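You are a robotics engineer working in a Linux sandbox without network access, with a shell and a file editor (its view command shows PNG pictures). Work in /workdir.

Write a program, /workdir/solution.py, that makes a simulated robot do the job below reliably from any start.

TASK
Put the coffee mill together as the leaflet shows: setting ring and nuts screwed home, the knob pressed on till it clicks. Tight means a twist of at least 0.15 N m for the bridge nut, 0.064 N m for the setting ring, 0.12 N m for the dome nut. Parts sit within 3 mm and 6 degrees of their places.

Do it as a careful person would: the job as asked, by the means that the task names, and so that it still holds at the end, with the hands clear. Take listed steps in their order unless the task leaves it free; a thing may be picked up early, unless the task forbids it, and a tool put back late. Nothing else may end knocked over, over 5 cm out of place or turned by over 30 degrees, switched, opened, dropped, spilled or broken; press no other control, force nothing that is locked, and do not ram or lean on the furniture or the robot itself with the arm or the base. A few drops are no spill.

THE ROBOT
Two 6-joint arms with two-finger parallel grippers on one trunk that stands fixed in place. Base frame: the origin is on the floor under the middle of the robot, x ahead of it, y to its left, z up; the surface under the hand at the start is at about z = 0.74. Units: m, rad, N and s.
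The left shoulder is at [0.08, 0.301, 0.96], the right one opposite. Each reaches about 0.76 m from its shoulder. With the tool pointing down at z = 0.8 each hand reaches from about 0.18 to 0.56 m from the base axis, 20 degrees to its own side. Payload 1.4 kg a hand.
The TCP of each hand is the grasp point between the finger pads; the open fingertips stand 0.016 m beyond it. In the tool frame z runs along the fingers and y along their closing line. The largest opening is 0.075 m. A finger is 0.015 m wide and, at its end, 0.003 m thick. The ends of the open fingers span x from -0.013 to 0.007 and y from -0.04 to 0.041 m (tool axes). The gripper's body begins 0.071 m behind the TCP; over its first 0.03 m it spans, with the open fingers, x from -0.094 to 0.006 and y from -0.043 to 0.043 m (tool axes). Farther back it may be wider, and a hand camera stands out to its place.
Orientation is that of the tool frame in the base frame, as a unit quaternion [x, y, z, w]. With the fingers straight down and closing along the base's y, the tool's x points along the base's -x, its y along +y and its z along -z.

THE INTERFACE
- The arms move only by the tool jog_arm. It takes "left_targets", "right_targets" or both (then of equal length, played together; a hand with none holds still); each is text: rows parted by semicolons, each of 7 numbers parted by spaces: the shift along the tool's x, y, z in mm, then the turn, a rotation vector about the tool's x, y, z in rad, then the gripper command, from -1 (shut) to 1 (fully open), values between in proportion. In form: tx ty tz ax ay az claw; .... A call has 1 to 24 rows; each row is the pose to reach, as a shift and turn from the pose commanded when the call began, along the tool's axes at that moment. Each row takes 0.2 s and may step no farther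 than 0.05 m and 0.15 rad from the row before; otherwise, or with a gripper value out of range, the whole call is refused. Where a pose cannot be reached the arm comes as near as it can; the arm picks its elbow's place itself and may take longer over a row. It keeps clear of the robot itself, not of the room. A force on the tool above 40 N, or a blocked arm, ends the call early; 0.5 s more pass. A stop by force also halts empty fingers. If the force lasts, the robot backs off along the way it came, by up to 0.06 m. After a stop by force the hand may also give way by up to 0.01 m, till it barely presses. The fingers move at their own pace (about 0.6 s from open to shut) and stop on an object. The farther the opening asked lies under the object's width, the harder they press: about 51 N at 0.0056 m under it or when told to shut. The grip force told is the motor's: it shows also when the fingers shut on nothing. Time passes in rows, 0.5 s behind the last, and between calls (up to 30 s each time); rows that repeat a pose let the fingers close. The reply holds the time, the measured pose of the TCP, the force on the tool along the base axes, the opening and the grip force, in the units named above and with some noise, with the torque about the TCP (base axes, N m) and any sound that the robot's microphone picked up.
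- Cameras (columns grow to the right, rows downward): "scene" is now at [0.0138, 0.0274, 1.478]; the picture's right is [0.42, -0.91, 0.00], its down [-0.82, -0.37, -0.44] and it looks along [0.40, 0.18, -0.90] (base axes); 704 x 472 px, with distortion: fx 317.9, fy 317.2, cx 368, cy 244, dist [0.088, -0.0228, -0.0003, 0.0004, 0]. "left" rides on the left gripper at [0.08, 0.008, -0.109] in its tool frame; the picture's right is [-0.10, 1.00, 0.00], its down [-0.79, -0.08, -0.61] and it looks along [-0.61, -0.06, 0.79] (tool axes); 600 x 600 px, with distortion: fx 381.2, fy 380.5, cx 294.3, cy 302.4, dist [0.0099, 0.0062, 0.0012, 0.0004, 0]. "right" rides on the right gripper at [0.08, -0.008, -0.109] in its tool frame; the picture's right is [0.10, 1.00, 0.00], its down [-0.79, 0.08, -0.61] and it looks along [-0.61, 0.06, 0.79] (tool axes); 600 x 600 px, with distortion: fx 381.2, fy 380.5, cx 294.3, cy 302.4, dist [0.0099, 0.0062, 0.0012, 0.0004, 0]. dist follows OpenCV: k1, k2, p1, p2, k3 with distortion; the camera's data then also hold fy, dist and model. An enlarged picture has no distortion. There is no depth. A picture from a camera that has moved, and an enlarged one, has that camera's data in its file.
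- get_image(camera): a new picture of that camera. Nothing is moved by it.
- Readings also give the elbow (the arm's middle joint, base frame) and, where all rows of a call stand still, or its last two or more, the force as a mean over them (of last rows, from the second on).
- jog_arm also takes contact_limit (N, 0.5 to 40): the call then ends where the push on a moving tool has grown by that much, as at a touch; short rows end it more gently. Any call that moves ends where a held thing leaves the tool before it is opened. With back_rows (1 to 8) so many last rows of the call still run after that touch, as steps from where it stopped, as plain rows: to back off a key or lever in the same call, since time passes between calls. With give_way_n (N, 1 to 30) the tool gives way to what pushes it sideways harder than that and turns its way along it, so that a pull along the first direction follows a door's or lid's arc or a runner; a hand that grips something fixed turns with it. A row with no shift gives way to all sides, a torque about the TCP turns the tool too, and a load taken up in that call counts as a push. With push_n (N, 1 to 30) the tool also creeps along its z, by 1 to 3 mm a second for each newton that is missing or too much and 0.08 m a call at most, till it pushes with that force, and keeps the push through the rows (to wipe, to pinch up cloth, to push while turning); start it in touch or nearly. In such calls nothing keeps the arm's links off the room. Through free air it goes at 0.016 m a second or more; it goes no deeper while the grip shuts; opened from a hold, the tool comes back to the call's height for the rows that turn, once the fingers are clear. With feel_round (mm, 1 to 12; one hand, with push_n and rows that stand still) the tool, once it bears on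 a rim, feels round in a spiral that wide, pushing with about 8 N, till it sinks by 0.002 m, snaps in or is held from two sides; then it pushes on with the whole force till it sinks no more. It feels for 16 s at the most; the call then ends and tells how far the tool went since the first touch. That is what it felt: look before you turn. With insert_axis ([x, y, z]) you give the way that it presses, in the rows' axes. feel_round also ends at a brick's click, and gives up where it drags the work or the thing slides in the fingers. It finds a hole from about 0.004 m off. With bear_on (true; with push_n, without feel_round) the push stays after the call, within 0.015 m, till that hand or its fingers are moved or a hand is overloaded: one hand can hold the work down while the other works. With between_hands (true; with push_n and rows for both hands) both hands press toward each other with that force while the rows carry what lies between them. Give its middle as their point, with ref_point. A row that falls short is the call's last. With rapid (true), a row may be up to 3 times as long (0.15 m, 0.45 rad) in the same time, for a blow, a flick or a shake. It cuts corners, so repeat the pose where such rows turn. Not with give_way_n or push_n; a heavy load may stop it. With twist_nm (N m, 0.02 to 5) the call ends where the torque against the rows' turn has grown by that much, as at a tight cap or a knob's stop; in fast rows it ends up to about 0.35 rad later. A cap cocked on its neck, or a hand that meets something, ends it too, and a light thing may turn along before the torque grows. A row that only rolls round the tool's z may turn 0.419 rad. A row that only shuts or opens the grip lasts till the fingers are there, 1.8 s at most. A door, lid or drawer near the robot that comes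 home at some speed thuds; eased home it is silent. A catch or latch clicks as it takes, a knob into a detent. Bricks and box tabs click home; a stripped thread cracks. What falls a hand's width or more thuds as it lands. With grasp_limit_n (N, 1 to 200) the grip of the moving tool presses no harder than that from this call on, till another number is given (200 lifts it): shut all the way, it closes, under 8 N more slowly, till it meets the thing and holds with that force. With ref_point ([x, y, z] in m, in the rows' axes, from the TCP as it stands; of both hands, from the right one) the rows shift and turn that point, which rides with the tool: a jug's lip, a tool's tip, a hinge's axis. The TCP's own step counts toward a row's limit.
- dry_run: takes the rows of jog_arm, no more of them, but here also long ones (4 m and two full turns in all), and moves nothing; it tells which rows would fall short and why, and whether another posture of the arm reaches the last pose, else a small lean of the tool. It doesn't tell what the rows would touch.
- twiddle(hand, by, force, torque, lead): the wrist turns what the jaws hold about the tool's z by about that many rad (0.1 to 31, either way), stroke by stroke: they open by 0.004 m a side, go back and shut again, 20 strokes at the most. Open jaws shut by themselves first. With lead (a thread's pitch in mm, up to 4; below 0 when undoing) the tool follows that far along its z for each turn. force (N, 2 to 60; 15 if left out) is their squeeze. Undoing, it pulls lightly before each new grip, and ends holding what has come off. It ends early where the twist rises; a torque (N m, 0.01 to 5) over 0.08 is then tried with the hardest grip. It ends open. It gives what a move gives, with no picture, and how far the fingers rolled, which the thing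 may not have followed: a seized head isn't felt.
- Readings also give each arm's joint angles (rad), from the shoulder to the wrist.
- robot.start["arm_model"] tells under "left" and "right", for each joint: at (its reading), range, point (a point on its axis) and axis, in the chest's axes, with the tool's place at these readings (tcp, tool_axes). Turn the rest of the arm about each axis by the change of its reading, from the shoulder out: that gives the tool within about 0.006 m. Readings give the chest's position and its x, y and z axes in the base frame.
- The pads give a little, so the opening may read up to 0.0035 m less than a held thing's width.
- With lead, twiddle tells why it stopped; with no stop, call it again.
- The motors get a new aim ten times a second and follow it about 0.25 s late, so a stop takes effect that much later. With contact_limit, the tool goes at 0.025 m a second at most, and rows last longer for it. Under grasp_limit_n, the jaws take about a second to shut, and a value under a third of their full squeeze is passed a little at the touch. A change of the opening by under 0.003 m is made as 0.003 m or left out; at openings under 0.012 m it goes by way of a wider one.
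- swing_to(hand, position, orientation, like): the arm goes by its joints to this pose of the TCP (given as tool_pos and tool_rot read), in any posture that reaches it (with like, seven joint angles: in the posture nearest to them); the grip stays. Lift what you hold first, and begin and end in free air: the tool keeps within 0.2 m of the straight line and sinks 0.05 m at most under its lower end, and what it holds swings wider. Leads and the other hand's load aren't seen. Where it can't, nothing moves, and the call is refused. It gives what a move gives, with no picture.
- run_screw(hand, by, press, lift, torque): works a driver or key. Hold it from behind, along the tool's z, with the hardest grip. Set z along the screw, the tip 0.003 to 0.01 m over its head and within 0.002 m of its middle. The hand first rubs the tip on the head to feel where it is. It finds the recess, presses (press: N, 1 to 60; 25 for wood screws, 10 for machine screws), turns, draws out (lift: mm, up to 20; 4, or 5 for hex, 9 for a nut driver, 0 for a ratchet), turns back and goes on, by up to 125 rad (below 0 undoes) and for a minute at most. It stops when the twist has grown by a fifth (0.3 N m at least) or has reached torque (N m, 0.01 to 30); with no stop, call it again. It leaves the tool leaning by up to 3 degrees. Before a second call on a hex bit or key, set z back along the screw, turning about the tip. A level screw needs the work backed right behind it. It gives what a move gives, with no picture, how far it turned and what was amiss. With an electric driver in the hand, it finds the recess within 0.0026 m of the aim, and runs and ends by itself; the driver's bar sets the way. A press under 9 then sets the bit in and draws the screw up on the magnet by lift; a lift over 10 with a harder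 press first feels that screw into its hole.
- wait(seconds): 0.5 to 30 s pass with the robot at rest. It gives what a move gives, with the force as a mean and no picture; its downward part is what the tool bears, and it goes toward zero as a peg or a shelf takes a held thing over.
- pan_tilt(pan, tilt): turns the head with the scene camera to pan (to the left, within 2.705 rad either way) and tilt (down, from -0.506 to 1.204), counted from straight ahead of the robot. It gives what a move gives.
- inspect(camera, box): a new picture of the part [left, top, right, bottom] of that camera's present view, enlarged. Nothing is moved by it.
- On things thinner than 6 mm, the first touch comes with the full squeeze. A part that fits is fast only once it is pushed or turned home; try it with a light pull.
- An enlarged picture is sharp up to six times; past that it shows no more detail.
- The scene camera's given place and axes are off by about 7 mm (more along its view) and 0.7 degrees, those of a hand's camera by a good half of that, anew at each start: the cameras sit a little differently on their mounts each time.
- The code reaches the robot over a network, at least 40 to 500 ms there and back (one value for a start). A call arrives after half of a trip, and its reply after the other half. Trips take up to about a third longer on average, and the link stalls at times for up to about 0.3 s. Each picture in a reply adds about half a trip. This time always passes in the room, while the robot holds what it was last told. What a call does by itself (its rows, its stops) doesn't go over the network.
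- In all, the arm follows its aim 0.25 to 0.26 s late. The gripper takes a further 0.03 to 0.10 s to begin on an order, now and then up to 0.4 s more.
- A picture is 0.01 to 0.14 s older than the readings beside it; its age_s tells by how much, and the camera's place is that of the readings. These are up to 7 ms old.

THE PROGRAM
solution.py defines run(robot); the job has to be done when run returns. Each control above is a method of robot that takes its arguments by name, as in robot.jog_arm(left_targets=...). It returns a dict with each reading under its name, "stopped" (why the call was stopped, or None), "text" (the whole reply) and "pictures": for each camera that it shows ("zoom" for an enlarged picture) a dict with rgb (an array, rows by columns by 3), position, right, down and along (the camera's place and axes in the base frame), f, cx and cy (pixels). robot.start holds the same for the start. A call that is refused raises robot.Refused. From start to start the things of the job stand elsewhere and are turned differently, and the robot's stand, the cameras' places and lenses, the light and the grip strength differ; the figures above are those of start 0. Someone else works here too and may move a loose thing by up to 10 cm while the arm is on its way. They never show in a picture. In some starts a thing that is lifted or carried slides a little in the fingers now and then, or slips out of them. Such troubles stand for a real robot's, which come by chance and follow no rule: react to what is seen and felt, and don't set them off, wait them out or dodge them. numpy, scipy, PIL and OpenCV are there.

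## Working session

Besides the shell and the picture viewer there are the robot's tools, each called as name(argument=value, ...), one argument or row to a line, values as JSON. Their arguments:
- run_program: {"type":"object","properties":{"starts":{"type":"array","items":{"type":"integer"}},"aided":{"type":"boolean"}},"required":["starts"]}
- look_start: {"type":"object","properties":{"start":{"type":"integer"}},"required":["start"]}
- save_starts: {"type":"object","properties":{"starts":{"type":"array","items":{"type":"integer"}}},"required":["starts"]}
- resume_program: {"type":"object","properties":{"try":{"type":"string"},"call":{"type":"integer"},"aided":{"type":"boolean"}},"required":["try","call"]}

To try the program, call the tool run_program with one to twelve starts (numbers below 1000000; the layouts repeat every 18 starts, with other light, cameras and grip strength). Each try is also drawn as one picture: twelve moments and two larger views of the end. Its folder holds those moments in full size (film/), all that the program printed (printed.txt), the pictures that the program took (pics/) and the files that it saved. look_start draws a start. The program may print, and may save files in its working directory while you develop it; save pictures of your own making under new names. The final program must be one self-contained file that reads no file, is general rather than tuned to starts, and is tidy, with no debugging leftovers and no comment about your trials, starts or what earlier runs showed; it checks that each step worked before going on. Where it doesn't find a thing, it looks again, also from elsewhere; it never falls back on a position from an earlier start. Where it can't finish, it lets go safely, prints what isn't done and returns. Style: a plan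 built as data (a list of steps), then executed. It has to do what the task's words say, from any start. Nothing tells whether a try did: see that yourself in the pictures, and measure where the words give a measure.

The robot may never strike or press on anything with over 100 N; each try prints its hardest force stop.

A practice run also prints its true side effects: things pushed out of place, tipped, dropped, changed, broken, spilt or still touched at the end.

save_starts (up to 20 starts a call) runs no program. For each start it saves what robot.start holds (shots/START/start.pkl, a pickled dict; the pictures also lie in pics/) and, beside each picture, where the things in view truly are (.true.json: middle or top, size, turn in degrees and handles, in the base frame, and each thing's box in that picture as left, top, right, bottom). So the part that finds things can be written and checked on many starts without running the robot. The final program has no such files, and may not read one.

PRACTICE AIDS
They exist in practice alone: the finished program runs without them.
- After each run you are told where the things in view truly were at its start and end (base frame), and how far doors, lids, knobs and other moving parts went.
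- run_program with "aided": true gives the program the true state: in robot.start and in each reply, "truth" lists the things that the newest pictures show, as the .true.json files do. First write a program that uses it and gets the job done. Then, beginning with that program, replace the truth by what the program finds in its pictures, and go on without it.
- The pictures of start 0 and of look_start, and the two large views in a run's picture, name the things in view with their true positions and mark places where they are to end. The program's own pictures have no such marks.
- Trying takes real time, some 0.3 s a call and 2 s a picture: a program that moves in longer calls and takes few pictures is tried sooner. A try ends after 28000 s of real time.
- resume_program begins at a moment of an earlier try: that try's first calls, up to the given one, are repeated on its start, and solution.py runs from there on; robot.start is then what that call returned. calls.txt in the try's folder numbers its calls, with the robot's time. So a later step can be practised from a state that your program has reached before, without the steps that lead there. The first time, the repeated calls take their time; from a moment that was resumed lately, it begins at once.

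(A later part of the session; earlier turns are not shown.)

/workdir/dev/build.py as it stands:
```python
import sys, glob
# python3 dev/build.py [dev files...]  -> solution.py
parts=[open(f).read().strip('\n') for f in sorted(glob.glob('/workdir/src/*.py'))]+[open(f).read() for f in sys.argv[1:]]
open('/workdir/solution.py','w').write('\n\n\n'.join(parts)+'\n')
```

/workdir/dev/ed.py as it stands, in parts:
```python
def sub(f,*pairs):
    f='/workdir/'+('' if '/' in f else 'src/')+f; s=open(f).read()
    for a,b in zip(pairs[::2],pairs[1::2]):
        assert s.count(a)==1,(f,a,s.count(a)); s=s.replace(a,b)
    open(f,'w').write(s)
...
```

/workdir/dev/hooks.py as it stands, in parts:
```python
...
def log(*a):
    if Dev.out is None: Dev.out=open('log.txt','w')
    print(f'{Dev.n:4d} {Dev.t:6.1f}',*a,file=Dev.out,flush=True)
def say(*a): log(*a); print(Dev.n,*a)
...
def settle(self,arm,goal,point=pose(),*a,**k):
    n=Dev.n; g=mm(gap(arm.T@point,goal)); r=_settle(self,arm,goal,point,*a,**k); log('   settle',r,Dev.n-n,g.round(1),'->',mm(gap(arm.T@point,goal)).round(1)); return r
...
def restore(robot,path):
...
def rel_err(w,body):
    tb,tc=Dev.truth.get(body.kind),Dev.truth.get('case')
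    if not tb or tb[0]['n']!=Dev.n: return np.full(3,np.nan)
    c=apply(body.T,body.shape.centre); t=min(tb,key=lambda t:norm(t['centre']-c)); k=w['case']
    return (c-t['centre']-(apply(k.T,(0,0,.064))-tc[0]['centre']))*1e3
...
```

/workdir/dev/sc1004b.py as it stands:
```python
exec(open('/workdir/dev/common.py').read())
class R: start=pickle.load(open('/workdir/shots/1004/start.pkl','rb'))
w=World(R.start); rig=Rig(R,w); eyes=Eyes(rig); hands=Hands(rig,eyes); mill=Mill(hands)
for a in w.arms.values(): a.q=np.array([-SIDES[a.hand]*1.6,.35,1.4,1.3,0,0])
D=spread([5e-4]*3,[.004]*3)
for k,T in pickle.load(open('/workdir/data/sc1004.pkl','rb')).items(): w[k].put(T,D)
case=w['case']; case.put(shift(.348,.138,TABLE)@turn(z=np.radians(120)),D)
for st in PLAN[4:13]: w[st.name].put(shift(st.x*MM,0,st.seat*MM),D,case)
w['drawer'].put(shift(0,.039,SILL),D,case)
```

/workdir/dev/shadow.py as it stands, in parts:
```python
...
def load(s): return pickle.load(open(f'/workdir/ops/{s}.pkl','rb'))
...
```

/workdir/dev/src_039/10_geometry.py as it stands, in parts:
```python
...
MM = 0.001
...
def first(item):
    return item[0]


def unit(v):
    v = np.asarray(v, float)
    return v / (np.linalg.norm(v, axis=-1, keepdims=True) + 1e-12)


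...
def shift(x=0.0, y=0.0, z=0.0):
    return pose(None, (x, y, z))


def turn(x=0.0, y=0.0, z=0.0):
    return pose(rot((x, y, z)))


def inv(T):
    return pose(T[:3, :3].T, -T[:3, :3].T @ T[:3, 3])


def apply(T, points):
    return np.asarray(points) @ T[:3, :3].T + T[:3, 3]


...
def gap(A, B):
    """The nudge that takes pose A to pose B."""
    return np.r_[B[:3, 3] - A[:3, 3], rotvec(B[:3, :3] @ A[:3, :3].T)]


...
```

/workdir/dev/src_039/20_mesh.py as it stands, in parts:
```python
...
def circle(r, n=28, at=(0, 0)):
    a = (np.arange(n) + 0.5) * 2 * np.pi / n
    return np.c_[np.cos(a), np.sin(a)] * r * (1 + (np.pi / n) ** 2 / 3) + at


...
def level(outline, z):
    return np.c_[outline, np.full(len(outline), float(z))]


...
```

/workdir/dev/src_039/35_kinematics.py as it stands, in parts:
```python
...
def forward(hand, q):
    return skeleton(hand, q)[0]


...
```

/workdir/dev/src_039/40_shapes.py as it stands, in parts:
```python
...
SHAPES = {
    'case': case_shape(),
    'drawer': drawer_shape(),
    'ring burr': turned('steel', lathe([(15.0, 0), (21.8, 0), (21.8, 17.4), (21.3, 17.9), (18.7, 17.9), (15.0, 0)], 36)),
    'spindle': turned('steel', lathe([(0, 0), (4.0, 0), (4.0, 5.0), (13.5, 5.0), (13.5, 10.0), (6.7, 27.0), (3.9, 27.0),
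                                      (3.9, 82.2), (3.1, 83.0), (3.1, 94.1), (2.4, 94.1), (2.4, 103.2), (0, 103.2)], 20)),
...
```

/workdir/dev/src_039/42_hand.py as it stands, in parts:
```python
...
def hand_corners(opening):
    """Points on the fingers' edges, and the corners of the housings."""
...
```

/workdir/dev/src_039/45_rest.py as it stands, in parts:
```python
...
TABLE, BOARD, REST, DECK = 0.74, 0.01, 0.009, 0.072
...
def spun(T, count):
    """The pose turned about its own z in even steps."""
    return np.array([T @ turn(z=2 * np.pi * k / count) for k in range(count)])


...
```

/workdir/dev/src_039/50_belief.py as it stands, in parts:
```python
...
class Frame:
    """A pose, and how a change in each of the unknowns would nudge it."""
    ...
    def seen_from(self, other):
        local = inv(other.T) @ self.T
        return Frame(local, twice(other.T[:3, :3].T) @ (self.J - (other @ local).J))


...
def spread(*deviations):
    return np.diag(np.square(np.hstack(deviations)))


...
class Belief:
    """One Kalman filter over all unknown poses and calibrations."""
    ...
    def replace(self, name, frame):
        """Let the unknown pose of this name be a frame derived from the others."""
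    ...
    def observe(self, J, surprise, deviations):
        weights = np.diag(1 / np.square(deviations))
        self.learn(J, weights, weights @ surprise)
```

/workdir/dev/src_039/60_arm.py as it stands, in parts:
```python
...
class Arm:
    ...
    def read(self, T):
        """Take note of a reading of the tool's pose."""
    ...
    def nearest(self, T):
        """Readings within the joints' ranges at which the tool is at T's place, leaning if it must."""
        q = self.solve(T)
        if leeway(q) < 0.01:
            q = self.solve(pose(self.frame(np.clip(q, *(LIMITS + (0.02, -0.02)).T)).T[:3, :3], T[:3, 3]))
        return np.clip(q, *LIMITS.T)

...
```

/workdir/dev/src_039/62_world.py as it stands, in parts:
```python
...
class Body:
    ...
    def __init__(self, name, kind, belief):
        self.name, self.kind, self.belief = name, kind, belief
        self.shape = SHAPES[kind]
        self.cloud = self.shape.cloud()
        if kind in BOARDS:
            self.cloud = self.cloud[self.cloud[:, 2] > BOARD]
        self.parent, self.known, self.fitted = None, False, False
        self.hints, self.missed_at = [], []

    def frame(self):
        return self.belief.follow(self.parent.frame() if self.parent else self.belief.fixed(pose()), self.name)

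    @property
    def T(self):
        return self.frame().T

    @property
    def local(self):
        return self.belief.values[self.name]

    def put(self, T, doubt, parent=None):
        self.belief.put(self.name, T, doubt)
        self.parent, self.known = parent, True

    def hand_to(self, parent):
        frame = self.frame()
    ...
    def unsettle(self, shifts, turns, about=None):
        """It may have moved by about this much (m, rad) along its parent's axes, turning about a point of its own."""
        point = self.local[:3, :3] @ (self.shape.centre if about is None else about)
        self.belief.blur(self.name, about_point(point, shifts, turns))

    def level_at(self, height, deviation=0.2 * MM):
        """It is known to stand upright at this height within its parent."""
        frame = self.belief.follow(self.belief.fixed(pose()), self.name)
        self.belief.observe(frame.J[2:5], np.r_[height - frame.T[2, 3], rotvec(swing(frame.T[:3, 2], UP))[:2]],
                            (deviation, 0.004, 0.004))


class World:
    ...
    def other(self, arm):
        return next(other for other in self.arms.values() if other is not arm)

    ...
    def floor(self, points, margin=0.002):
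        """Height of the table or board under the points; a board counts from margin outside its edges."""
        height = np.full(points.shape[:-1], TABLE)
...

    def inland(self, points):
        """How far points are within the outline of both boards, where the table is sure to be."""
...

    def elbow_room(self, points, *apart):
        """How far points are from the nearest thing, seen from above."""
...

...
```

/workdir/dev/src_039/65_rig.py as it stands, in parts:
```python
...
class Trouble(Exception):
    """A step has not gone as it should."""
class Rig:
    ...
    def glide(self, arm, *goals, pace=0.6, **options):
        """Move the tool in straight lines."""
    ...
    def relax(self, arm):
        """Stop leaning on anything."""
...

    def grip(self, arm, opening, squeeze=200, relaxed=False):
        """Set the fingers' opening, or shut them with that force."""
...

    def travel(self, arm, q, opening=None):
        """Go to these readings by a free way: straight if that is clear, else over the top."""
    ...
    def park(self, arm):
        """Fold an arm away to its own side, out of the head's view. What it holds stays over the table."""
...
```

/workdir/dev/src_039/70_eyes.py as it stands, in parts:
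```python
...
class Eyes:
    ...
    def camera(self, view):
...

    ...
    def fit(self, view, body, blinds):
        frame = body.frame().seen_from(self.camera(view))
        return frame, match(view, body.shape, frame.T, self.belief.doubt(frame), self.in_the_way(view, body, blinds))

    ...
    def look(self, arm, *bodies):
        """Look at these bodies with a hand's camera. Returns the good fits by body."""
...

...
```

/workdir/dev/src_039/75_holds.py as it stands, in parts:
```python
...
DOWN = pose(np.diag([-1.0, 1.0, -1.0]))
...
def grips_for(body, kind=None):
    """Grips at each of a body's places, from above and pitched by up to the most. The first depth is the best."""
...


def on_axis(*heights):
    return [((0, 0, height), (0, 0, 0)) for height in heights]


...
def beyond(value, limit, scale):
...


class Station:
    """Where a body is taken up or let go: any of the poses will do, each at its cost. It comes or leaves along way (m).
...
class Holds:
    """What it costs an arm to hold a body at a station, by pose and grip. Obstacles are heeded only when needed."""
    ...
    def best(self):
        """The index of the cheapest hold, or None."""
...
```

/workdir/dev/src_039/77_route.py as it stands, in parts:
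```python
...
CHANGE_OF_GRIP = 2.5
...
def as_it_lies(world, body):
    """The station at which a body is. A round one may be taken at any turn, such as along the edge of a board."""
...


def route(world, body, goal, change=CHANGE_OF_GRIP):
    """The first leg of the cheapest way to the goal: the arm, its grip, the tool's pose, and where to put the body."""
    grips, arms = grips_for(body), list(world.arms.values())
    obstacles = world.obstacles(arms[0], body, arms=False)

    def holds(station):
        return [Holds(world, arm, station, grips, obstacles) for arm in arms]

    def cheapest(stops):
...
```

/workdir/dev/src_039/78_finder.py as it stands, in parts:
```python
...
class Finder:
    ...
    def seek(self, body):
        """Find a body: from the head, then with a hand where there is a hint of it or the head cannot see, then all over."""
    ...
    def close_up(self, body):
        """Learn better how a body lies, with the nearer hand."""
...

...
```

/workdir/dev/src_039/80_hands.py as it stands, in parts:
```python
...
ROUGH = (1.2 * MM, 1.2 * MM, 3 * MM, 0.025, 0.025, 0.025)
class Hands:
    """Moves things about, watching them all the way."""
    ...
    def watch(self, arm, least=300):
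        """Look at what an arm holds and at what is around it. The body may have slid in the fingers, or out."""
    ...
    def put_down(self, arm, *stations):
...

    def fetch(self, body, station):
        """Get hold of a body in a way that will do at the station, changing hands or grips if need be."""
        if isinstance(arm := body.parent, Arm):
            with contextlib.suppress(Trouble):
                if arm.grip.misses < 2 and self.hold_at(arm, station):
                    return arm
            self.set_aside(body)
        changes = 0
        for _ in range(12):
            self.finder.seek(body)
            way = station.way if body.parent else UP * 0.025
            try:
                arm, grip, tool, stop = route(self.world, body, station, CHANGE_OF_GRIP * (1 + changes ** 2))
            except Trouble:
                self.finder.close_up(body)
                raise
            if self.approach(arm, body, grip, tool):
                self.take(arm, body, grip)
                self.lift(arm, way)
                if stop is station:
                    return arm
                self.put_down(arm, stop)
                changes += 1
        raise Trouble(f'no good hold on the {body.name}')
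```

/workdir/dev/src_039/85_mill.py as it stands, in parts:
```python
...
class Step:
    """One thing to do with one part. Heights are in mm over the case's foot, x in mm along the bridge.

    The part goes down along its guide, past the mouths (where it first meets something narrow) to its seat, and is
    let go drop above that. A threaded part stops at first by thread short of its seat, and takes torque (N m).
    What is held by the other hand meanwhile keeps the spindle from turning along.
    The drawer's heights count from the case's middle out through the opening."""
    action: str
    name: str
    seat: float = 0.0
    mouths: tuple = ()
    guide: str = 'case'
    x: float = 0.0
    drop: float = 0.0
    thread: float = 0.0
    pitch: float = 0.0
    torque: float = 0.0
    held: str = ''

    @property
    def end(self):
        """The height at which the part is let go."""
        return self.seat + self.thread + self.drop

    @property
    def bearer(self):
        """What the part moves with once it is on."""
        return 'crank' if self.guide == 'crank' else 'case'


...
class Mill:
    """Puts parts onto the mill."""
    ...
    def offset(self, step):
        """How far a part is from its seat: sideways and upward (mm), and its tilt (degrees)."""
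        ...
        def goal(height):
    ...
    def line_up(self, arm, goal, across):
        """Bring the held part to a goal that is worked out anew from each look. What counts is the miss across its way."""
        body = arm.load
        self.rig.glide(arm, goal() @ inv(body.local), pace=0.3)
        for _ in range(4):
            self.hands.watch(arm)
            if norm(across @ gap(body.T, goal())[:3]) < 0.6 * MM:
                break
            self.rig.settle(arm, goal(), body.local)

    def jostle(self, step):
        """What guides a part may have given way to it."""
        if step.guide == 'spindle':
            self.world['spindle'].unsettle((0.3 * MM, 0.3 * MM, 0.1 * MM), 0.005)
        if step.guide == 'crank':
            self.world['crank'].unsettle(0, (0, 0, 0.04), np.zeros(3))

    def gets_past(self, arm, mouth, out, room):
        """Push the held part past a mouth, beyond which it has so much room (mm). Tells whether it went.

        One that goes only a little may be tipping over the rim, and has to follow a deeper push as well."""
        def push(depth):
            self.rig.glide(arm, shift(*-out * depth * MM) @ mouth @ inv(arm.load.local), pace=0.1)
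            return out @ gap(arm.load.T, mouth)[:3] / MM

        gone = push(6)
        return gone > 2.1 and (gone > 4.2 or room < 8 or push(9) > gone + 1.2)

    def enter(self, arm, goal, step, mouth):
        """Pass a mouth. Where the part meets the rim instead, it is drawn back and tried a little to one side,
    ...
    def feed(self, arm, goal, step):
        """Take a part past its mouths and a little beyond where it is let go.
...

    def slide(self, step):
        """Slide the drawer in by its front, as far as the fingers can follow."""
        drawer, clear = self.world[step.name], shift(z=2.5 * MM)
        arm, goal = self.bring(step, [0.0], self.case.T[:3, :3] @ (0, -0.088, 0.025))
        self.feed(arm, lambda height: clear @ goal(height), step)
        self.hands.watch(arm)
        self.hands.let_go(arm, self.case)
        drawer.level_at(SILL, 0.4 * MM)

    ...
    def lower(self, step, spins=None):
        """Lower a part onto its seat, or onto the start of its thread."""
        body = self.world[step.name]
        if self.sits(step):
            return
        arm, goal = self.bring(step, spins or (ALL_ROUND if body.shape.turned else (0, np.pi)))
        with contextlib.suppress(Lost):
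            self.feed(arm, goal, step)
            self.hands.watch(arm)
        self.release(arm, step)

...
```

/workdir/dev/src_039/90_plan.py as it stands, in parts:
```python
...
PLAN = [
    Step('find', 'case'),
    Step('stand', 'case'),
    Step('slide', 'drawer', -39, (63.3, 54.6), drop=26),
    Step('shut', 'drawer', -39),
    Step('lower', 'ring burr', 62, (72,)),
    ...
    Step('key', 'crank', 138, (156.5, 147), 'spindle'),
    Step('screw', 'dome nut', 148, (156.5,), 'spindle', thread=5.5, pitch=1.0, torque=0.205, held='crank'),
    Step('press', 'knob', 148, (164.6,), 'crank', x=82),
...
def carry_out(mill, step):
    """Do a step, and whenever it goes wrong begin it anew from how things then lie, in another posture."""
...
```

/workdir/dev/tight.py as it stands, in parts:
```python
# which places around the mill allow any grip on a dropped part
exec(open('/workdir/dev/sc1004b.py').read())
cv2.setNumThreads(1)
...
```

```bash
cd /workdir; S=$(ls ops | sed 's/.pkl//' | paste -sd,); echo $S; python3 dev/shadow.py $S size=0 size=2e-4 size=2e-4,held_w=.4 "size=1.5e-4,mean={'case':-.09,'funnel':-.12,'crank':-.12,'bridge nut':.1,'bush':.07,'knob':.08,'dome nut':.05}" | grep -v '    size [a-ce-z]' | cut -c1-170
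```

```text
150,152,156,181,183,184,185,187,188
size=0 3
  ring burr      n= 21 mean [-0.25  0.05  1.07] sd [0.3  0.43 0.34]  along by start [ 0.2 -0.1 -0.8 -0.2 -0.3 -0.3 -0.7  0.2 -0.2]
  spindle        n= 43 mean [ 0.58  0.05 -0.79] sd [0.47 0.24 0.39]  along by start [ 0.6  0.8  0.2  1.   1.3  0.2  0.9  0.6 -0.3]
  funnel         n= 54 mean [0.55 0.01 0.1 ] sd [0.38 0.55 0.24]  along by start [ 0.4  1.   0.8 -0.2  0.9  0.2  0.7  0.5  0.6]
  bridge         n= 45 mean [-0.05  0.02  0.37] sd [0.27 0.53 0.26]  along by start [ 0.4  0.2 -0.4 -0.1 -0.2 -0.3 -0.2  0.3 -0.2]
  bush           n= 72 mean [-0.17 -0.03  1.25] sd [0.51 0.42 0.96]  along by start [-0.2  0.5 -0.8 -0.3  0.1  0.2 -0.2 -1.1  0.4]
  bridge nut     n= 47 mean [-0.62  0.12  1.27] sd [0.58 0.46 0.6 ]  along by start [-0.5  0.6 -1.4 -1.2 -0.8 -0.2 -0.5 -0.5 -1.2]
  thrust washer  n= 70 mean [-0.03 -0.02 -0.32] sd [0.27 0.41 0.57]  along by start [-0.6 -0.1  0.1  0.  -0.1  0.3 -0.   0.4 -0.1]
  setting ring   n= 43 mean [ 0.07 -0.09  0.03] sd [0.45 0.44 0.28]  along by start [ 0.2  0.7 -0.7  0.4  0.   0.7 -0.1 -0.5 -0.1]
  lock washer    n= 35 mean [ 0.15  0.07 -0.57] sd [0.54 0.51 0.75]  along by start [ 0.5 -0.1 -0.  -0.6 -0.   0.1 -0.2  1.5  0.2]
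  crank          n= 39 mean [0.01 0.17 0.54] sd [0.55 0.75 0.48]  along by start [ 1.2  0.1 -0.3  0.2 -0.9 -0.5 -0.1  0.3  0.1]
  dome nut       n= 56 mean [ 0.59  0.12 -1.06] sd [1.19 0.59 2.09]  along by start [-0.6  3.1  2.1 -0.6  0.5  0.6 -0.5  0.2  0.5]
  knob           n= 18 mean [-0.77  0.46  1.56] sd [0.66 0.97 0.3 ]  along by start [-0.2 -1.5 -0.3  0.1 -0.2 -1.5 -0.8 -1.7]
size=2e-4 3
  ring burr      n= 21 mean [-0.19  0.05  1.  ] sd [0.45 0.44 0.52]  along by start [ 0.2  0.1 -0.8 -0.2 -0.1 -0.4 -1.   0.5 -0.1]
  spindle        n= 43 mean [ 0.57  0.05 -0.7 ] sd [0.5  0.23 0.54]  along by start [ 0.6  0.6  0.1  1.   1.5  0.3  0.9  0.4 -0.3]
  funnel         n= 54 mean [0.3  0.06 0.38] sd [0.49 0.52 0.3 ]  along by start [ 0.3  0.9  0.5 -0.7  0.5 -0.4  0.4  0.4  0.7]
  bridge         n= 45 mean [-0.07  0.02  0.36] sd [0.29 0.52 0.31]  along by start [ 0.4  0.2 -0.3 -0.2 -0.3 -0.3 -0.3  0.4 -0.2]
  bush           n= 72 mean [-0.17 -0.03  1.28] sd [0.41 0.41 0.92]  along by start [-0.2  0.5 -0.8 -0.3 -0.   0.1 -0.5 -0.7  0.3]
  bridge nut     n= 47 mean [-0.13  0.03  0.32] sd [0.61 0.45 0.65]  along by start [ 0.   1.4 -0.6 -0.5 -0.6 -0.1 -0.3  0.1 -0.6]
  thrust washer  n= 70 mean [-0.03 -0.02 -0.2 ] sd [0.3  0.41 0.62]  along by start [-0.6 -0.2  0.1 -0.  -0.1  0.3 -0.   0.5 -0.2]
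  setting ring   n= 43 mean [-0.   -0.1   0.08] sd [0.48 0.45 0.44]  along by start [-0.2  0.1 -0.7  0.6  0.   1.  -0.1 -0.4 -0.3]
  lock washer    n= 35 mean [-0.22  0.06  0.15] sd [0.54 0.52 0.59]  along by start [ 0.2 -0.6 -0.4 -1.  -0.  -0.3 -0.7  1.  -0.1]
  crank          n= 39 mean [0.04 0.16 0.36] sd [0.52 0.73 0.5 ]  along by start [ 1.1  0.2 -0.2  0.1 -0.7 -0.6 -0.2  0.5  0.2]
  dome nut       n= 56 mean [ 0.4   0.08 -0.6 ] sd [0.86 0.58 1.33]  along by start [-0.6  0.9  1.8 -0.9  0.6  0.7 -0.6  1.3  0.4]
  knob           n= 18 mean [-0.65  0.42  1.04] sd [0.67 0.92 0.61]  along by start [ 0.  -1.4  0.1 -0.1 -0.2 -1.2 -0.6 -1.7]
    size drawer         [-0.04 -0.29 -0.25  0.01 -0.09  0.09 -0.05 -0.07 -0.23] +- 0.1
    size dome nut       [ 0.05  0.02 -0.16 -0.03  0.08  0.08  0.08  0.15  0.03] +- 0.03
size=2e-4,held_w=.4 3
  ring burr      n= 21 mean [-0.15  0.04  0.94] sd [0.43 0.44 0.49]  along by start [ 0.1  0.2 -0.8 -0.2 -0.  -0.4 -0.9  0.5  0. ]
  spindle        n= 43 mean [ 0.51  0.05 -0.58] sd [0.5  0.23 0.53]  along by start [ 0.6  0.6  0.1  0.9  1.5  0.1  0.8  0.4 -0.3]
  funnel         n= 54 mean [0.2  0.09 0.48] sd [0.51 0.49 0.31]  along by start [ 0.3  0.9  0.5 -0.8  0.5 -0.5  0.3  0.2  0.5]
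  bridge         n= 45 mean [-0.03  0.02  0.31] sd [0.3  0.52 0.32]  along by start [ 0.4  0.2 -0.3 -0.1 -0.3 -0.3 -0.3  0.5 -0.1]
  bush           n= 72 mean [-0.17 -0.02  1.27] sd [0.39 0.41 0.89]  along by start [-0.2  0.5 -0.8 -0.3 -0.   0.1 -0.5 -0.6  0.3]
  bridge nut     n= 47 mean [-0.18  0.03  0.41] sd [0.61 0.44 0.67]  along by start [-0.   1.4 -0.6 -0.6 -0.6 -0.1 -0.3 -0.  -0.7]
  thrust washer  n= 70 mean [-0.01 -0.02 -0.23] sd [0.32 0.41 0.6 ]  along by start [-0.6 -0.2  0.1  0.  -0.1  0.3 -0.   0.6 -0.2]
  setting ring   n= 43 mean [ 0.   -0.09  0.06] sd [0.48 0.45 0.45]  along by start [-0.2  0.1 -0.7  0.6  0.   1.  -0.1 -0.4 -0.3]
  lock washer    n= 35 mean [-0.19  0.05  0.08] sd [0.48 0.52 0.51]  along by start [ 0.2 -0.6 -0.5 -0.9  0.  -0.2 -0.6  0.8  0. ]
  crank          n= 39 mean [0.02 0.16 0.39] sd [0.51 0.73 0.49]  along by start [ 1.1  0.2 -0.2  0.2 -0.7 -0.6 -0.2  0.4  0.2]
  dome nut       n= 56 mean [ 0.38  0.08 -0.5 ] sd [0.82 0.57 1.22]  along by start [-0.6  0.8  1.7 -0.8  0.6  0.7 -0.6  1.1  0.4]
  knob           n= 18 mean [-0.62  0.42  1.  ] sd [0.69 0.92 0.62]  along by start [ 0.  -1.4  0.1 -0.1 -0.2 -1.2 -0.6 -1.7]
    size drawer         [-0.07 -0.34 -0.25  0.   -0.13  0.03 -0.08 -0.08 -0.26] +- 0.11
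    size dome nut       [ 0.05  0.03 -0.17 -0.02  0.08  0.09  0.08  0.16  0.03] +- 0.03
size=1.5e-4,mean={'case':-.09,'funnel':-.12,'crank':-.12,'bridge nut':.1,'bush':.07,'knob':.08,'dome nut':.05} 3
  ring burr      n= 21 mean [-0.18  0.04  0.98] sd [0.44 0.44 0.51]  along by start [ 0.2  0.2 -0.8 -0.2 -0.1 -0.4 -1.   0.5 -0. ]
  spindle        n= 43 mean [ 0.58  0.05 -0.75] sd [0.49 0.24 0.49]  along by start [ 0.6  0.7  0.1  1.   1.5  0.3  0.9  0.5 -0.3]
  funnel         n= 54 mean [0.22 0.06 0.44] sd [0.45 0.51 0.27]  along by start [ 0.2  0.7  0.5 -0.7  0.5 -0.4  0.4  0.3  0.6]
  bridge         n= 45 mean [-0.05  0.02  0.32] sd [0.29 0.53 0.3 ]  along by start [ 0.4  0.2 -0.3 -0.1 -0.3 -0.3 -0.3  0.4 -0.2]
  bush           n= 72 mean [-0.15 -0.03  1.19] sd [0.4  0.41 0.9 ]  along by start [-0.2  0.5 -0.8 -0.2  0.   0.2 -0.4 -0.6  0.3]
  bridge nut     n= 47 mean [-0.12  0.02  0.28] sd [0.61 0.45 0.65]  along by start [ 0.   1.4 -0.6 -0.5 -0.6 -0.1 -0.3  0.1 -0.6]
  thrust washer  n= 70 mean [-0.02 -0.02 -0.24] sd [0.3  0.41 0.62]  along by start [-0.6 -0.2  0.1 -0.  -0.1  0.3 -0.   0.5 -0.1]
  setting ring   n= 43 mean [ 0.01 -0.1   0.05] sd [0.48 0.45 0.44]  along by start [-0.1  0.1 -0.7  0.6  0.   1.  -0.1 -0.4 -0.3]
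  lock washer    n= 35 mean [-0.2   0.06  0.11] sd [0.54 0.52 0.59]  along by start [ 0.2 -0.6 -0.4 -0.9 -0.  -0.3 -0.7  1.  -0.1]
  crank          n= 39 mean [0.   0.16 0.38] sd [0.52 0.73 0.5 ]  along by start [ 1.   0.1 -0.3  0.1 -0.8 -0.6 -0.2  0.4  0.2]
  dome nut       n= 56 mean [ 0.44  0.09 -0.73] sd [0.88 0.58 1.38]  along by start [-0.6  1.2  1.8 -0.9  0.6  0.7 -0.6  1.2  0.4]
  knob           n= 18 mean [-0.63  0.42  0.99] sd [0.68 0.92 0.57]  along by start [ 0.1 -1.4  0.1 -0.1 -0.2 -1.2 -0.6 -1.7]
    size drawer         [-0.03 -0.23 -0.22  0.   -0.07  0.07 -0.05 -0.07 -0.19] +- 0.09
    size dome nut       [ 0.05  0.02 -0.15 -0.02  0.08  0.08  0.07  0.15  0.03] +- 0.03
```

```bash
cd /workdir && cat > /tmp/e.py <<'E'
exec(open('/workdir/dev/ed.py').read())
sub('src/62_world.py','''        self.hints, self.missed_at = [], []
''','''        self.hints, self.missed_at = [], []
        belief.put(kind + ' size', np.zeros(1), spread(0.2 * MM / self.shape.radius))
''','''    @property
    def T(self):
        return self.frame().T

    @property
    def local(self):''','''    def seen_from(self, camera):
        """Where its shape shows to a camera: nearer than it is, if it is a little larger than that shape."""
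        frame, size = self.frame().seen_from(camera), self.kind + ' size'
        middle = apply(frame.T, self.shape.centre)
        frame.J[:3, self.belief.slots[size]] = -middle[:, None]
        return Frame(shift(*-middle * self.belief.values[size]) @ frame.T, frame.J)

    @property
    def T(self):
        return self.frame().T

    @property
    def local(self):''')
sub('src/70_eyes.py','''        frame = body.frame().seen_from(self.camera(view))
''','''        frame = body.seen_from(self.camera(view))
''')
sub('src/85_mill.py','''    What is held by the other hand meanwhile keeps the spindle from turning along.
''','''    What is held by the other hand meanwhile keeps the spindle from turning along.
    A part that has only a short way to go first feels for the height of its mouth with a brim, so far (mm) off its axis.
''','''    held: str = ''

''','''    held: str = ''
    brim: float = 0.0

''','''    def gets_past(self, arm, mouth, out, room):''','''    def feel_height(self, arm, goal, step):
        """Rest the held part's brim on the top of its stud. That tells better than a picture how far from the camera it is."""
        body, mouth = arm.load, step.mouths[0]
        aside = shift(*unit(arm.T[:3, 1] * (1, 1, 0)) * step.brim * MM)
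        for _ in range(2):
            self.line_up(arm, lambda: aside @ goal(mouth + 5), np.eye(3)[:2] / 2)
            self.rig.glide(arm, aside @ goal(mouth - 5) @ inv(body.local), pace=0.1)
            frame = body.frame().seen_from(self.case.frame())
            surprise = mouth * MM - frame.T[2, 3]
            self.world.belief.observe(frame.J[2:3], np.array([surprise]), [0.15 * MM])
            self.rig.glide(arm, shift(z=3 * MM) @ arm.T, pace=0.2)
            if surprise < 3.5 * MM:
                break

    def gets_past(self, arm, mouth, out, room):''','''        body = arm.load
        for mouth in step.mouths:
            if self.enter(arm, goal, step, mouth):
                continue
            if body.shape.turned and mouth != step.mouths[0]:
                return self.rig.relax(arm)
            self.rig.glide(arm, goal(step.mouths[0] + 14) @ inv(body.local), pace=0.2)
            arm.grip.misses += 1
            raise Trouble(f'the {body.name} does not go on')
        self.rig.glide(arm, goal(step.end - 2) @ inv(body.local), pace=0.15)
''','''        body = arm.load
        if step.brim:
            self.feel_height(arm, goal, step)
        passed = len(list(itertools.takewhile(lambda mouth: self.enter(arm, goal, step, mouth), step.mouths)))
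        if passed == len(step.mouths):
            self.rig.glide(arm, goal(step.end - 2) @ inv(body.local), pace=0.15)
        else:
            self.rig.relax(arm)
        self.hands.watch(arm)
        beside = (step.thread or step.guide in ('spindle', 'crank')) and self.offset(step)[0] > 5
        if beside or passed < (1 if body.shape.turned else len(step.mouths)):
            self.rig.glide(arm, shift(*gap(goal(step.end if beside else step.mouths[passed]), goal(step.mouths[0] + 14))[:3]) @ arm.T, pace=0.2)
            arm.grip.misses += 1
            raise Trouble(f'the {body.name} does not go on')
''','''        self.feed(arm, lambda height: clear @ goal(height), step)
        self.hands.watch(arm)
''','''        self.feed(arm, lambda height: clear @ goal(height), step)
''','''            self.feed(arm, goal, step)
            self.hands.watch(arm)
        self.release''','''            self.feed(arm, goal, step)
        self.release''')
s=open('src/90_plan.py').read().replace('156.5','157.3').replace("torque=0.205, held='crank')","torque=0.205, held='crank', brim=5.5)"); open('src/90_plan.py','w').write(s)
E
python3 /tmp/e.py; grep -n 'mouths' src/*.py | cut -c1-160; grep -n "fit(\|Eyes.fit\|seen_from" dev/hooks.py dev/mock.py | cut -c1-200
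```

```text
src/85_mill.py:7:    The part goes down along its guide, past the mouths (where it first meets something narrow) to its seat, and is
src/85_mill.py:15:    mouths: tuple = ()
src/85_mill.py:110:        way = UP * (step.mouths[0] + 14 - step.end) * MM if way is None else way
src/85_mill.py:141:        body, mouth = arm.load, step.mouths[0]
src/85_mill.py:173:            for twist in (0.0, 0.2, -0.2) if step.action == 'key' and mouth == step.mouths[-1] else (0.0,):
src/85_mill.py:182:        """Take a part past its mouths and a little beyond where it is let go.
src/85_mill.py:188:        passed = len(list(itertools.takewhile(lambda mouth: self.enter(arm, goal, step, mouth), step.mouths)))
src/85_mill.py:189:        if passed == len(step.mouths):
src/85_mill.py:195:        if beside or passed < (1 if body.shape.turned else len(step.mouths)):
src/85_mill.py:196:            self.rig.glide(arm, shift(*gap(goal(step.end if beside else step.mouths[passed]), goal(step.mouths[0] + 14))[:3]) @ arm.T, pace=0
src/85_mill.py:313:        play = np.clip((step.mouths[-1] - step.seat - step.thread) / 2, 2, 5) if step.thread else 2
```

```bash
cd /workdir && cat dev/ed.py && cat > /tmp/e.py <<'E'
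exec(open('/workdir/dev/ed.py').read())
s=open('src/85_mill.py').read()
a=s.index("        passed = len(list(itertools"); b=s.index("    def slide(self, step):")
s=s[:a]+'''        for mouth in step.mouths:
            if self.enter(arm, goal, step, mouth):
                continue
            if body.shape.turned and mouth != step.mouths[0]:
                return self.rig.relax(arm)
            self.draw_back(arm, goal(step.mouths[0] + 14))
        self.rig.glide(arm, goal(step.end - 2) @ inv(body.local), pace=0.15)

    def draw_back(self, arm, T):
        """Take the held part back to a pose, and give up this attempt."""
        self.rig.glide(arm, T @ inv(arm.load.local), pace=0.2)
        arm.grip.misses += 1
        raise Trouble(f'the {arm.load.name} does not go on')

'''+s[b:]
open('src/85_mill.py','w').write(s)
sub('src/85_mill.py','''        self.feed(arm, lambda height: clear @ goal(height), step)
''','''        self.feed(arm, lambda height: clear @ goal(height), step)
        self.hands.watch(arm)
''','''            self.feed(arm, goal, step)
        self.release''','''            self.feed(arm, goal, step)
            self.hands.watch(arm)
            aside, above, _ = self.offset(step)
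            if aside > 5 and (step.thread or step.guide == 'spindle'):
                self.draw_back(arm, shift(z=(step.mouths[0] + 14 - step.seat - above) * MM) @ body.T)
        self.release''')
E
python3 /tmp/e.py; diff dev/src_039/85_mill.py src/85_mill.py; cat dev/main.py dev/cfg.py; grep -n -A22 'def checkpoint' dev/hooks.py | cut -c1-220; ls cks runs/036_start152 runs/038_start181/ck
```

```text
def sub(f,*pairs):
    f='/workdir/'+('' if '/' in f else 'src/')+f; s=open(f).read()
    for a,b in zip(pairs[::2],pairs[1::2]):
        assert s.count(a)==1,(f,a,s.count(a)); s=s.replace(a,b)
    open(f,'w').write(s)
def cut(f,a,b,new=''):
    f='/workdir/'+('' if '/' in f else 'src/')+f; s=open(f).read(); i=s.index(a); j=s.index(b,i) if b else len(s)
    open(f,'w').write(s[:i]+new+s[j:])
9a10
>     A part that has only a short way to go first feels for the height of its mouth with a brim, so far (mm) off its axis.
21a23
>     brim: float = 0.0
136a139,152
>     def feel_height(self, arm, goal, step):
>         """Rest the held part's brim on the top of its stud. That tells better than a picture how far from the camera it is."""
>         body, mouth = arm.load, step.mouths[0]
>         aside = shift(*unit(arm.T[:3, 1] * (1, 1, 0)) * step.brim * MM)
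>         for _ in range(2):
>             self.line_up(arm, lambda: aside @ goal(mouth + 5), np.eye(3)[:2] / 2)
>             self.rig.glide(arm, aside @ goal(mouth - 5) @ inv(body.local), pace=0.1)
>             frame = body.frame().seen_from(self.case.frame())
>             surprise = mouth * MM - frame.T[2, 3]
>             self.world.belief.observe(frame.J[2:3], np.array([surprise]), [0.15 * MM])
>             self.rig.glide(arm, shift(z=3 * MM) @ arm.T, pace=0.2)
>             if surprise < 3.5 * MM:
>                 break
> 
169a186,187
>         if step.brim:
>             self.feel_height(arm, goal, step)
175,177c193
<             self.rig.glide(arm, goal(step.mouths[0] + 14) @ inv(body.local), pace=0.2)
<             arm.grip.misses += 1
<             raise Trouble(f'the {body.name} does not go on')
---
>             self.draw_back(arm, goal(step.mouths[0] + 14))
179a196,201
>     def draw_back(self, arm, T):
>         """Take the held part back to a pose, and give up this attempt."""
>         self.rig.glide(arm, T @ inv(arm.load.local), pace=0.2)
>         arm.grip.misses += 1
>         raise Trouble(f'the {arm.load.name} does not go on')
> 
224a247,249
>             aside, above, _ = self.offset(step)
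>             if aside > 5 and (step.thread or step.guide == 'spindle'):
>                 self.draw_back(arm, shift(z=(step.mouths[0] + 14 - step.seat - above) * MM) @ body.T)
CFG={}; exec(open('/workdir/dev/cfg.py').read(),CFG)
@guarded
def run(robot):
    k=0
    if robot.start['t']>1: w,rig,eyes,k=restore(robot,CFG['ck'])
    else: w=Dev.world=World(robot.start); rig=Rig(robot,w); eyes=Eyes(rig)
    mill=Mill(Hands(rig,eyes))
    try:
        for k in range(k,min(len(PLAN),CFG.get('stop',99))):
            log('STEP',k,PLAN[k].action,PLAN[k].name); carry_out(mill,PLAN[k]); checkpoint(w,eyes,k+1)
        say('ALL DONE; troubles',getattr(Dev,'troubles',0))
    except Trouble as e: say('FAILED',k,PLAN[k].name,e)
    if 'stop' not in CFG: withdraw(mill.hands)
tmax=3400
96:def checkpoint(w,eyes,extra=None):
97-    os.makedirs('ck',exist_ok=True); nm=lambda p: None if p is None else getattr(p,'hand',None) or p.name
98-    pickle.dump(dict(n=Dev.n,values=w.belief.values,slots=w.belief.slots,P=w.belief.P,bodies={b.name:(b.known,nm(b.parent)) for b in w.bodies.values()},
99-        arms={h:dict({k:getattr(a,k) for k in('q','aim','lead','opening','asked','mount')},load=nm(a.load),grip=a.grip and a.grip.__dict__) for h,a in w.arms.items()},
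100-        whole={c:{k:x for k,x in v.__dict__.items() if k not in('rgb','tone','traces','cases')} for c,v in eyes.whole.items()},extra=extra),open(f'ck/{Dev.n}.pkl','wb')); log('CHECKPOINT',Dev.n,extra)
101-def restore(robot,path):
102-    d=pickle.load(open(path,'rb')); real=robot.start; robot.start=pickle.load(open('/workdir/shots/0/start.pkl','rb')); Dev.n=d['n']
103-    w=Dev.world=World(robot.start); rig=Rig(robot,w); eyes=Eyes(rig); robot.start=rig.reply=real
104-    w.belief.values,w.belief.slots,w.belief.P=d['values'],d['slots'],d['P']; get=lambda n: None if n is None else w.arms.get(n) or w[n]
105-    for n,(k,p) in d['bodies'].items(): w[n].known,w[n].parent=k,get(p)
106-    for h,a in d['arms'].items():
107-        w.arms[h].__dict__.update(a); w.arms[h].load=get(a['load'])
108-        if a['grip']: g=w.arms[h].grip=Grip.__new__(Grip); g.__dict__.update(a['grip'])
109-    for c,v in d['whole'].items(): eyes.whole[c].__dict__.update(v)
110-    for st in PLAN[2:d['extra'] or 0]: w[st.name].fitted=True
111-    return w,rig,eyes,d['extra']
112-_route=route
113-def route(world,body,goal,*a,**k):
114-    t=time.process_time(); r=_route(world,body,goal,*a,**k); arm,grip,tool,stop=r
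115-    log('ROUTE',body.name,arm.hand,f'lean {np.degrees(angle(tool[:3,2],-UP)):.0f}','direct' if stop is goal else stop.poses[0][:3,3].round(2),inverse(arm.hand,tool),f'{time.process_time()-t:.1f}s'); return r
116-_take_body=Hands.take
117-def take(self,arm,body,grip,*a,**k):
118-    _take_body(self,arm,body,grip,*a,**k); log('took',body.name,arm.opening,self.rig.reply[arm.hand+'_grasp_force'],mm(gap(inv(grip.tool),body.local)).round(1))
cks:
L0.pkl
L1.pkl
L10.pkl
L11.pkl
L12.pkl
L13.pkl
L14.pkl
L15.pkl
L16.pkl
L17.pkl
L2.pkl
L3.pkl
L4.pkl
L5.pkl
L6.pkl
L7.pkl
L8.pkl
L9.pkl
Lup0.pkl
Lup1.pkl

runs/036_start152:
calls.pkl
calls.txt
ck
film
film.png
log.txt
ov
pics
printed.txt
snap
solution.py

runs/038_start181/ck:
1205.pkl
125.pkl
1270.pkl
1286.pkl
1289.pkl
134.pkl
168.pkl
210.pkl
248.pkl
28.pkl
285.pkl
336.pkl
493.pkl
612.pkl
63.pkl
662.pkl
872.pkl
902.pkl
941.pkl
```

```bash
cd /workdir && cat > /tmp/e.py <<'E'
exec(open('/workdir/dev/ed.py').read())
sub('src/77_route.py','''def route(world, body, goal, change=CHANGE_OF_GRIP):''','''def hemmed_in(world, body):
    """Whether a body lies on the table or a board so that no grip can get at it."""
    corners, obstacles = apply(body.T, body.shape.corners), world.obstacles(world.arms['left'], body, arms=False)
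    holds = (Holds(world, arm, as_it_lies(world, body), grips_for(body), obstacles).best() for arm in world.arms.values())
    return (corners[:, 2] - world.floor(corners)).min() < 0.004 and not any(holds)


def ways_out(world, body):
    """Straight ways along which a body can be drawn over the table, those that leave it the most room first."""
    ways, outline = np.vstack([level(circle(length, 16), 0) for length in (0.04, 0.07)]), apply(body.T, body.shape.corners)
    swept = outline + np.linspace(0 * ways, ways, 8)[:, :, None]
    room, floors, ends = world.elbow_room(swept, body).min(-1), world.floor(swept, 0).max(-1), swept[-1]
    free = (room > np.minimum(room[0], 0.006) - 0.002).all(0) & (floors[1:] < outline[:, 2].min() + 0.004).all(0)
    costs = (beyond(0.05, room[-1], 0.02) + (world.floor(ends, 0.015).max(1) > world.floor(ends).min(1))
             + beyond(0.23, ends[..., 0].min(1), 0.02) + beyond(0.02, world.inland(ends).min(1), 0.02) + 10 * np.hypot(*ways.T[:2]))
    return ways[free][costs[free].argsort()]


def route(world, body, goal, change=CHANGE_OF_GRIP):''')
sub('src/75_holds.py','''def on_axis(*heights):''','''def touch(pitch):
    """A way to rest the shut fingers on a spot with their lowest edge."""
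    tool = turn(y=pitch) @ DOWN
    tips = apply(tool, hand_corners(0.0)[0])
    lowest = tips[tips[:, 2] < tips[:, 2].min() + 0.3 * MM].mean(0)
    return types.SimpleNamespace(tool=shift(*-lowest) @ tool, opening=0.0, width=0.0, back=0.025, cost=0.0)


def on_axis(*heights):''')
sub('src/80_hands.py','''    def fetch(self, body, station):''','''    def drag(self, body, ways):
        """Draw a body along the first of these ways that a hand can go, with the shut fingers resting on it."""
        world, rig, pinch = self.world, self.rig, grips_for(body)[0]
        touches = [touch(pitch) for pitch in np.radians(np.arange(-65, 66, 10))]

        def top():
            spot, cloud = (body.T @ pinch.place)[:2, 3], apply(body.T, body.cloud)
            return shift(*spot, cloud[np.hypot(*(cloud[:, :2] - spot).T) < pinch.width / 2 + 0.005, 2].max())

        for way, arm in itertools.product(ways, world.arms.values()):
            holds = Holds(world, arm, Station(spun(top(), 24), way), touches, world.obstacles(arm, body, arms=False))
            if (at := holds.best()) is not None:
                break
        else:
            raise Trouble(f'the {body.name} cannot be drawn clear')
        tool = inv(top()) @ holds.tools[at]
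        rig.park(world.other(arm))
        rig.travel(arm, arm.nearest(top() @ tool @ shift(z=-0.025)), 0.0)
        self.eyes.look(arm)
        rig.settle(arm, top() @ tool @ shift(z=-0.02), tolerances=ROUGH)
        self.eyes.look(arm, body)
        rig.glide(arm, shift(z=0.004) @ top() @ tool, pace=0.3)
        rig.settle(arm, shift(z=0.004) @ top() @ tool, tolerances=ROUGH)
        pressed = shift(z=-0.004) @ top() @ tool
        rig.glide(arm, pressed, shift(*way) @ pressed, pace=0.12)
        rig.glide(arm, shift(z=0.025) @ arm.T, pace=0.3)
        body.known = False

    def fetch(self, body, station):''','''                self.finder.close_up(body)
                raise
''','''                self.finder.close_up(body)
                if hemmed_in(self.world, body):
                    self.drag(body, ways_out(self.world, body)[:4])
                raise
''')
sub('dev/hooks.py',"    for n,(k,p) in d['bodies'].items(): w[n].known","    [w.belief.put(k+' size',np.zeros(1),spread(2e-4/SHAPES[k].radius)) for k in SHAPES if k+' size' not in w.belief.slots]\n    for n,(k,p) in d['bodies'].items(): w[n].known")
E
python3 /tmp/e.py; grep -n -A3 'def circle\|def level(' src/*.py | cut -c1-170; grep -n -A8 'def cloud' src/20_mesh.py; cat > /tmp/a.py <<'E'
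exec(open('/workdir/dev/sc1004b.py').read())
body=w['lock washer']
def test():
    t0=time.time(); h=hemmed_in(w,body); t1=time.time(); ways=ways_out(w,body); print(h,len(ways),ways[:4,:2].ravel()*1e3,round(t1-t0,1),end=' ')
    def trav(arm,q,o=None): T=forward(arm.hand,q); print(arm.hand,'lean',np.degrees(np.arccos(-T[2,2])).round(),round(time.time()-t1,1)); raise KeyError
    rig.travel=trav; rig.park=lambda a:0
    try: hands.drag(body,ways[:4])
    except KeyError: pass
    except Trouble as e: print(e)
test()
for x,y in((-78,0),(78,10),(0,78),(30,-80),(-78,60),(76,-60)):
    body.put(case.T@shift(x*MM,y*MM,0),D); print(x,y,body.T[:2,3],end=' '); test()
body.put(shift(.17,.15,TABLE),D); test()
E
OMP_NUM_THREADS=1 python3 /tmp/a.py
```

```text
src/20_mesh.py:3:def circle(r, n=28, at=(0, 0)):
src/20_mesh.py-4-    a = (np.arange(n) + 0.5) * 2 * np.pi / n
src/20_mesh.py-5-    return np.c_[np.cos(a), np.sin(a)] * r * (1 + (np.pi / n) ** 2 / 3) + at
src/20_mesh.py-6-
--
src/20_mesh.py:16:def level(outline, z):
src/20_mesh.py-17-    return np.c_[outline, np.full(len(outline), float(z))]
src/20_mesh.py-18-
src/20_mesh.py-19-
95:    def cloud(self):
96-        """Points close enough together to stand for the shape as an obstacle."""
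97-        lines = [np.linspace(a, b, int(norm(b - a) / 0.002) + 2) for a, b in self.ends[self.crease]]
98-        points = np.vstack([*lines, self.scatter(min(5000, int(self.area.sum() / 0.002 ** 2)))[0]])
99-        return points[np.unique(np.rint(points / 0.002), axis=0, return_index=True)[1]]
True 10 [ 39.74   7.9   69.54  13.83  69.54 -13.83  33.69  22.51] 0.4 left lean 5.0 1.4
-78 0 [0.39 0.07] True 14 [ 22.51 -33.69   7.9  -39.74  33.69 -22.51  39.39 -58.95] 0.3 left lean 25.0 1.3
78 10 [0.3 0.2] True 12 [-33.69  22.51 -69.54  13.83 -39.74   7.9  -22.51  33.69] 0.2 left lean 25.0 1.6
0 78 [0.28 0.1 ] True 13 [-33.69 -22.51 -39.74  -7.9  -22.51 -33.69 -39.74   7.9 ] 0.5 left lean 15.0 1.8
30 -80 [0.4 0.2] True 8 [ 69.54  13.83  69.54 -13.83  33.69  22.51  22.51  33.69] 0.3 left lean 25.0 0.8
-78 60 [0.34 0.04] False 6 [ 69.54 -13.83  39.74  -7.9   33.69 -22.51  69.54  13.83] 0.2 left lean 25.0 0.8
76 -60 [0.36 0.23] True 18 [ 69.54 -13.83 -69.54 -13.83 -39.74   7.9   39.74   7.9 ] 0.2 left lean 25.0 1.1
True 32 [ 58.95 -39.39  58.95  39.39  69.54 -13.83  39.74  -7.9 ] 0.3 the lock washer cannot be drawn clear
```

```bash
cd /workdir && ls runs/036_start152/ck runs/036_start156/ck | tr '\n' ' '; grep -h CHECKPOINT runs/038_start181/log.txt runs/036_start152/log.txt runs/036_start156/log.txt | awk '$5>=13 && $5<=15'; cat > dev/exp30.py <<'E'
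@guarded
def run(robot):
    n={872:'038_start181'}
    ck=min(CKS,key=lambda c:abs(c[0]-robot.start['t']))[1]
    w,rig,eyes,k=restore(robot,ck); hands=Hands(rig,eyes); mill=Mill(hands)
    _obs=Mill.feel_height
    def fh(self,arm,goal,step):
        old=Belief.observe
        def ob(b,J,s,d):
            e0=rel_err(w,arm.load); sd=np.sqrt(J@b.P@J.T); old(b,J,s,d); say('FELT',(s*1e3).round(1),'sd',(sd*1e3).round(2),'err',e0,'->',rel_err(w,arm.load))
        Belief.observe=ob
        try: _obs(self,arm,goal,step)
        finally: Belief.observe=old
    Mill.feel_height=fh
    if k==13:
        body=w['lock washer']; case=w['case']
        spots=[apply(case.T,(x,y,0)) for x,y in((-.128,0),(.128,0),(-.128,.03),(-.128,-.03),(.03,-.128),(0,.128))]
        spots=[s for s in spots if w.floor(s+level(circle(.02),0)).max()==TABLE]; s=spots[0]; s[2]=TABLE
        st=Station(spun(shift(*s)@shift(z=.003),24)); hands.put_down(hands.fetch(body,st),st); body.unsettle(.003,.01); body.level_at(TABLE)
        loc=apply(inv(case.T),body.T[:3,3]); ax=np.abs(loc[:2]).argmax(); way=-case.T[:3,ax]*np.sign(loc[ax])*(abs(loc[ax])-.08); way[2]=0
        say('placed',loc*1e3,'drag',way*1e3); hands.drag(body,[way]); hands.finder.seek(body); say('now',apply(inv(case.T),body.T[:3,3])*1e3)
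        for k in (13,14): log('STEP',k); carry_out(mill,PLAN[k])
    log('STEP',15); carry_out(mill,dataclasses.replace(PLAN[15],action='lower')); say('done')
E
python3 dev/lint.py; grep -n -A6 'def rel_err' dev/hooks.py | cut -c1-250
```

```text
runs/036_start152/ck: 1029.pkl 1132.pkl 1367.pkl 138.pkl 1420.pkl 1440.pkl 1443.pkl 147.pkl 177.pkl 218.pkl 266.pkl 28.pkl 306.pkl 377.pkl 563.pkl 63.pkl 685.pkl 734.pkl 953.pkl  runs/036_start156/ck: 1055.pkl 167.pkl 176.pkl 246.pkl 28.pkl 310.pkl 374.pkl 428.pkl 486.pkl 605.pkl 69.pkl 727.pkl 781.pkl 940.pkl 989.pkl  872 1334.5 CHECKPOINT 872 13
 902 1375.8 CHECKPOINT 902 14
 941 1429.3 CHECKPOINT 941 15
 953 1345.0 CHECKPOINT 953 13
1029 1421.6 CHECKPOINT 1029 14
1132 1572.2 CHECKPOINT 1132 15
 940 1401.2 CHECKPOINT 940 13
 989 1454.1 CHECKPOINT 989 14
1055 1543.9 CHECKPOINT 1055 15
shadow turned in stood
shadow turned in __init__
shadow about in unsettle
attrs never read set()
long lines [] lines 3093
177:def rel_err(w,body):
178-    tb,tc=Dev.truth.get(body.kind),Dev.truth.get('case')
179-    if not tb or tb[0]['n']!=Dev.n: return np.full(3,np.nan)
180-    c=apply(body.T,body.shape.centre); t=min(tb,key=lambda t:norm(t['centre']-c)); k=w['case']
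181-    return (c-t['centre']-(apply(k.T,(0,0,.064))-tc[0]['centre']))*1e3
182-_glance=Eyes.glance
183-def glance(self,body,dry=False):
```

```bash
cd /workdir && grep -E '^ *872 ' runs/038_start181/calls.txt | cut -c1-80; grep -E '^ *1132 ' runs/036_start152/calls.txt | cut -c1-80; sed -i '1i CKS=[(1334.5,"/workdir/runs/038_start181/ck/872.pkl"),(1572.2,"/workdir/runs/036_start152/ck/1132.pkl"),(1543.9,"/workdir/runs/036_start156/ck/1055.pkl")]' dev/exp30.py; python3 dev/build.py dev/hooks.py dev/exp30.py; df -h /workdir | tail -1
```

```text
872 1338.0 s swing_to
1132 1587.4 s swing_to
/dev/vda        252G   12G   71G  14% /
```

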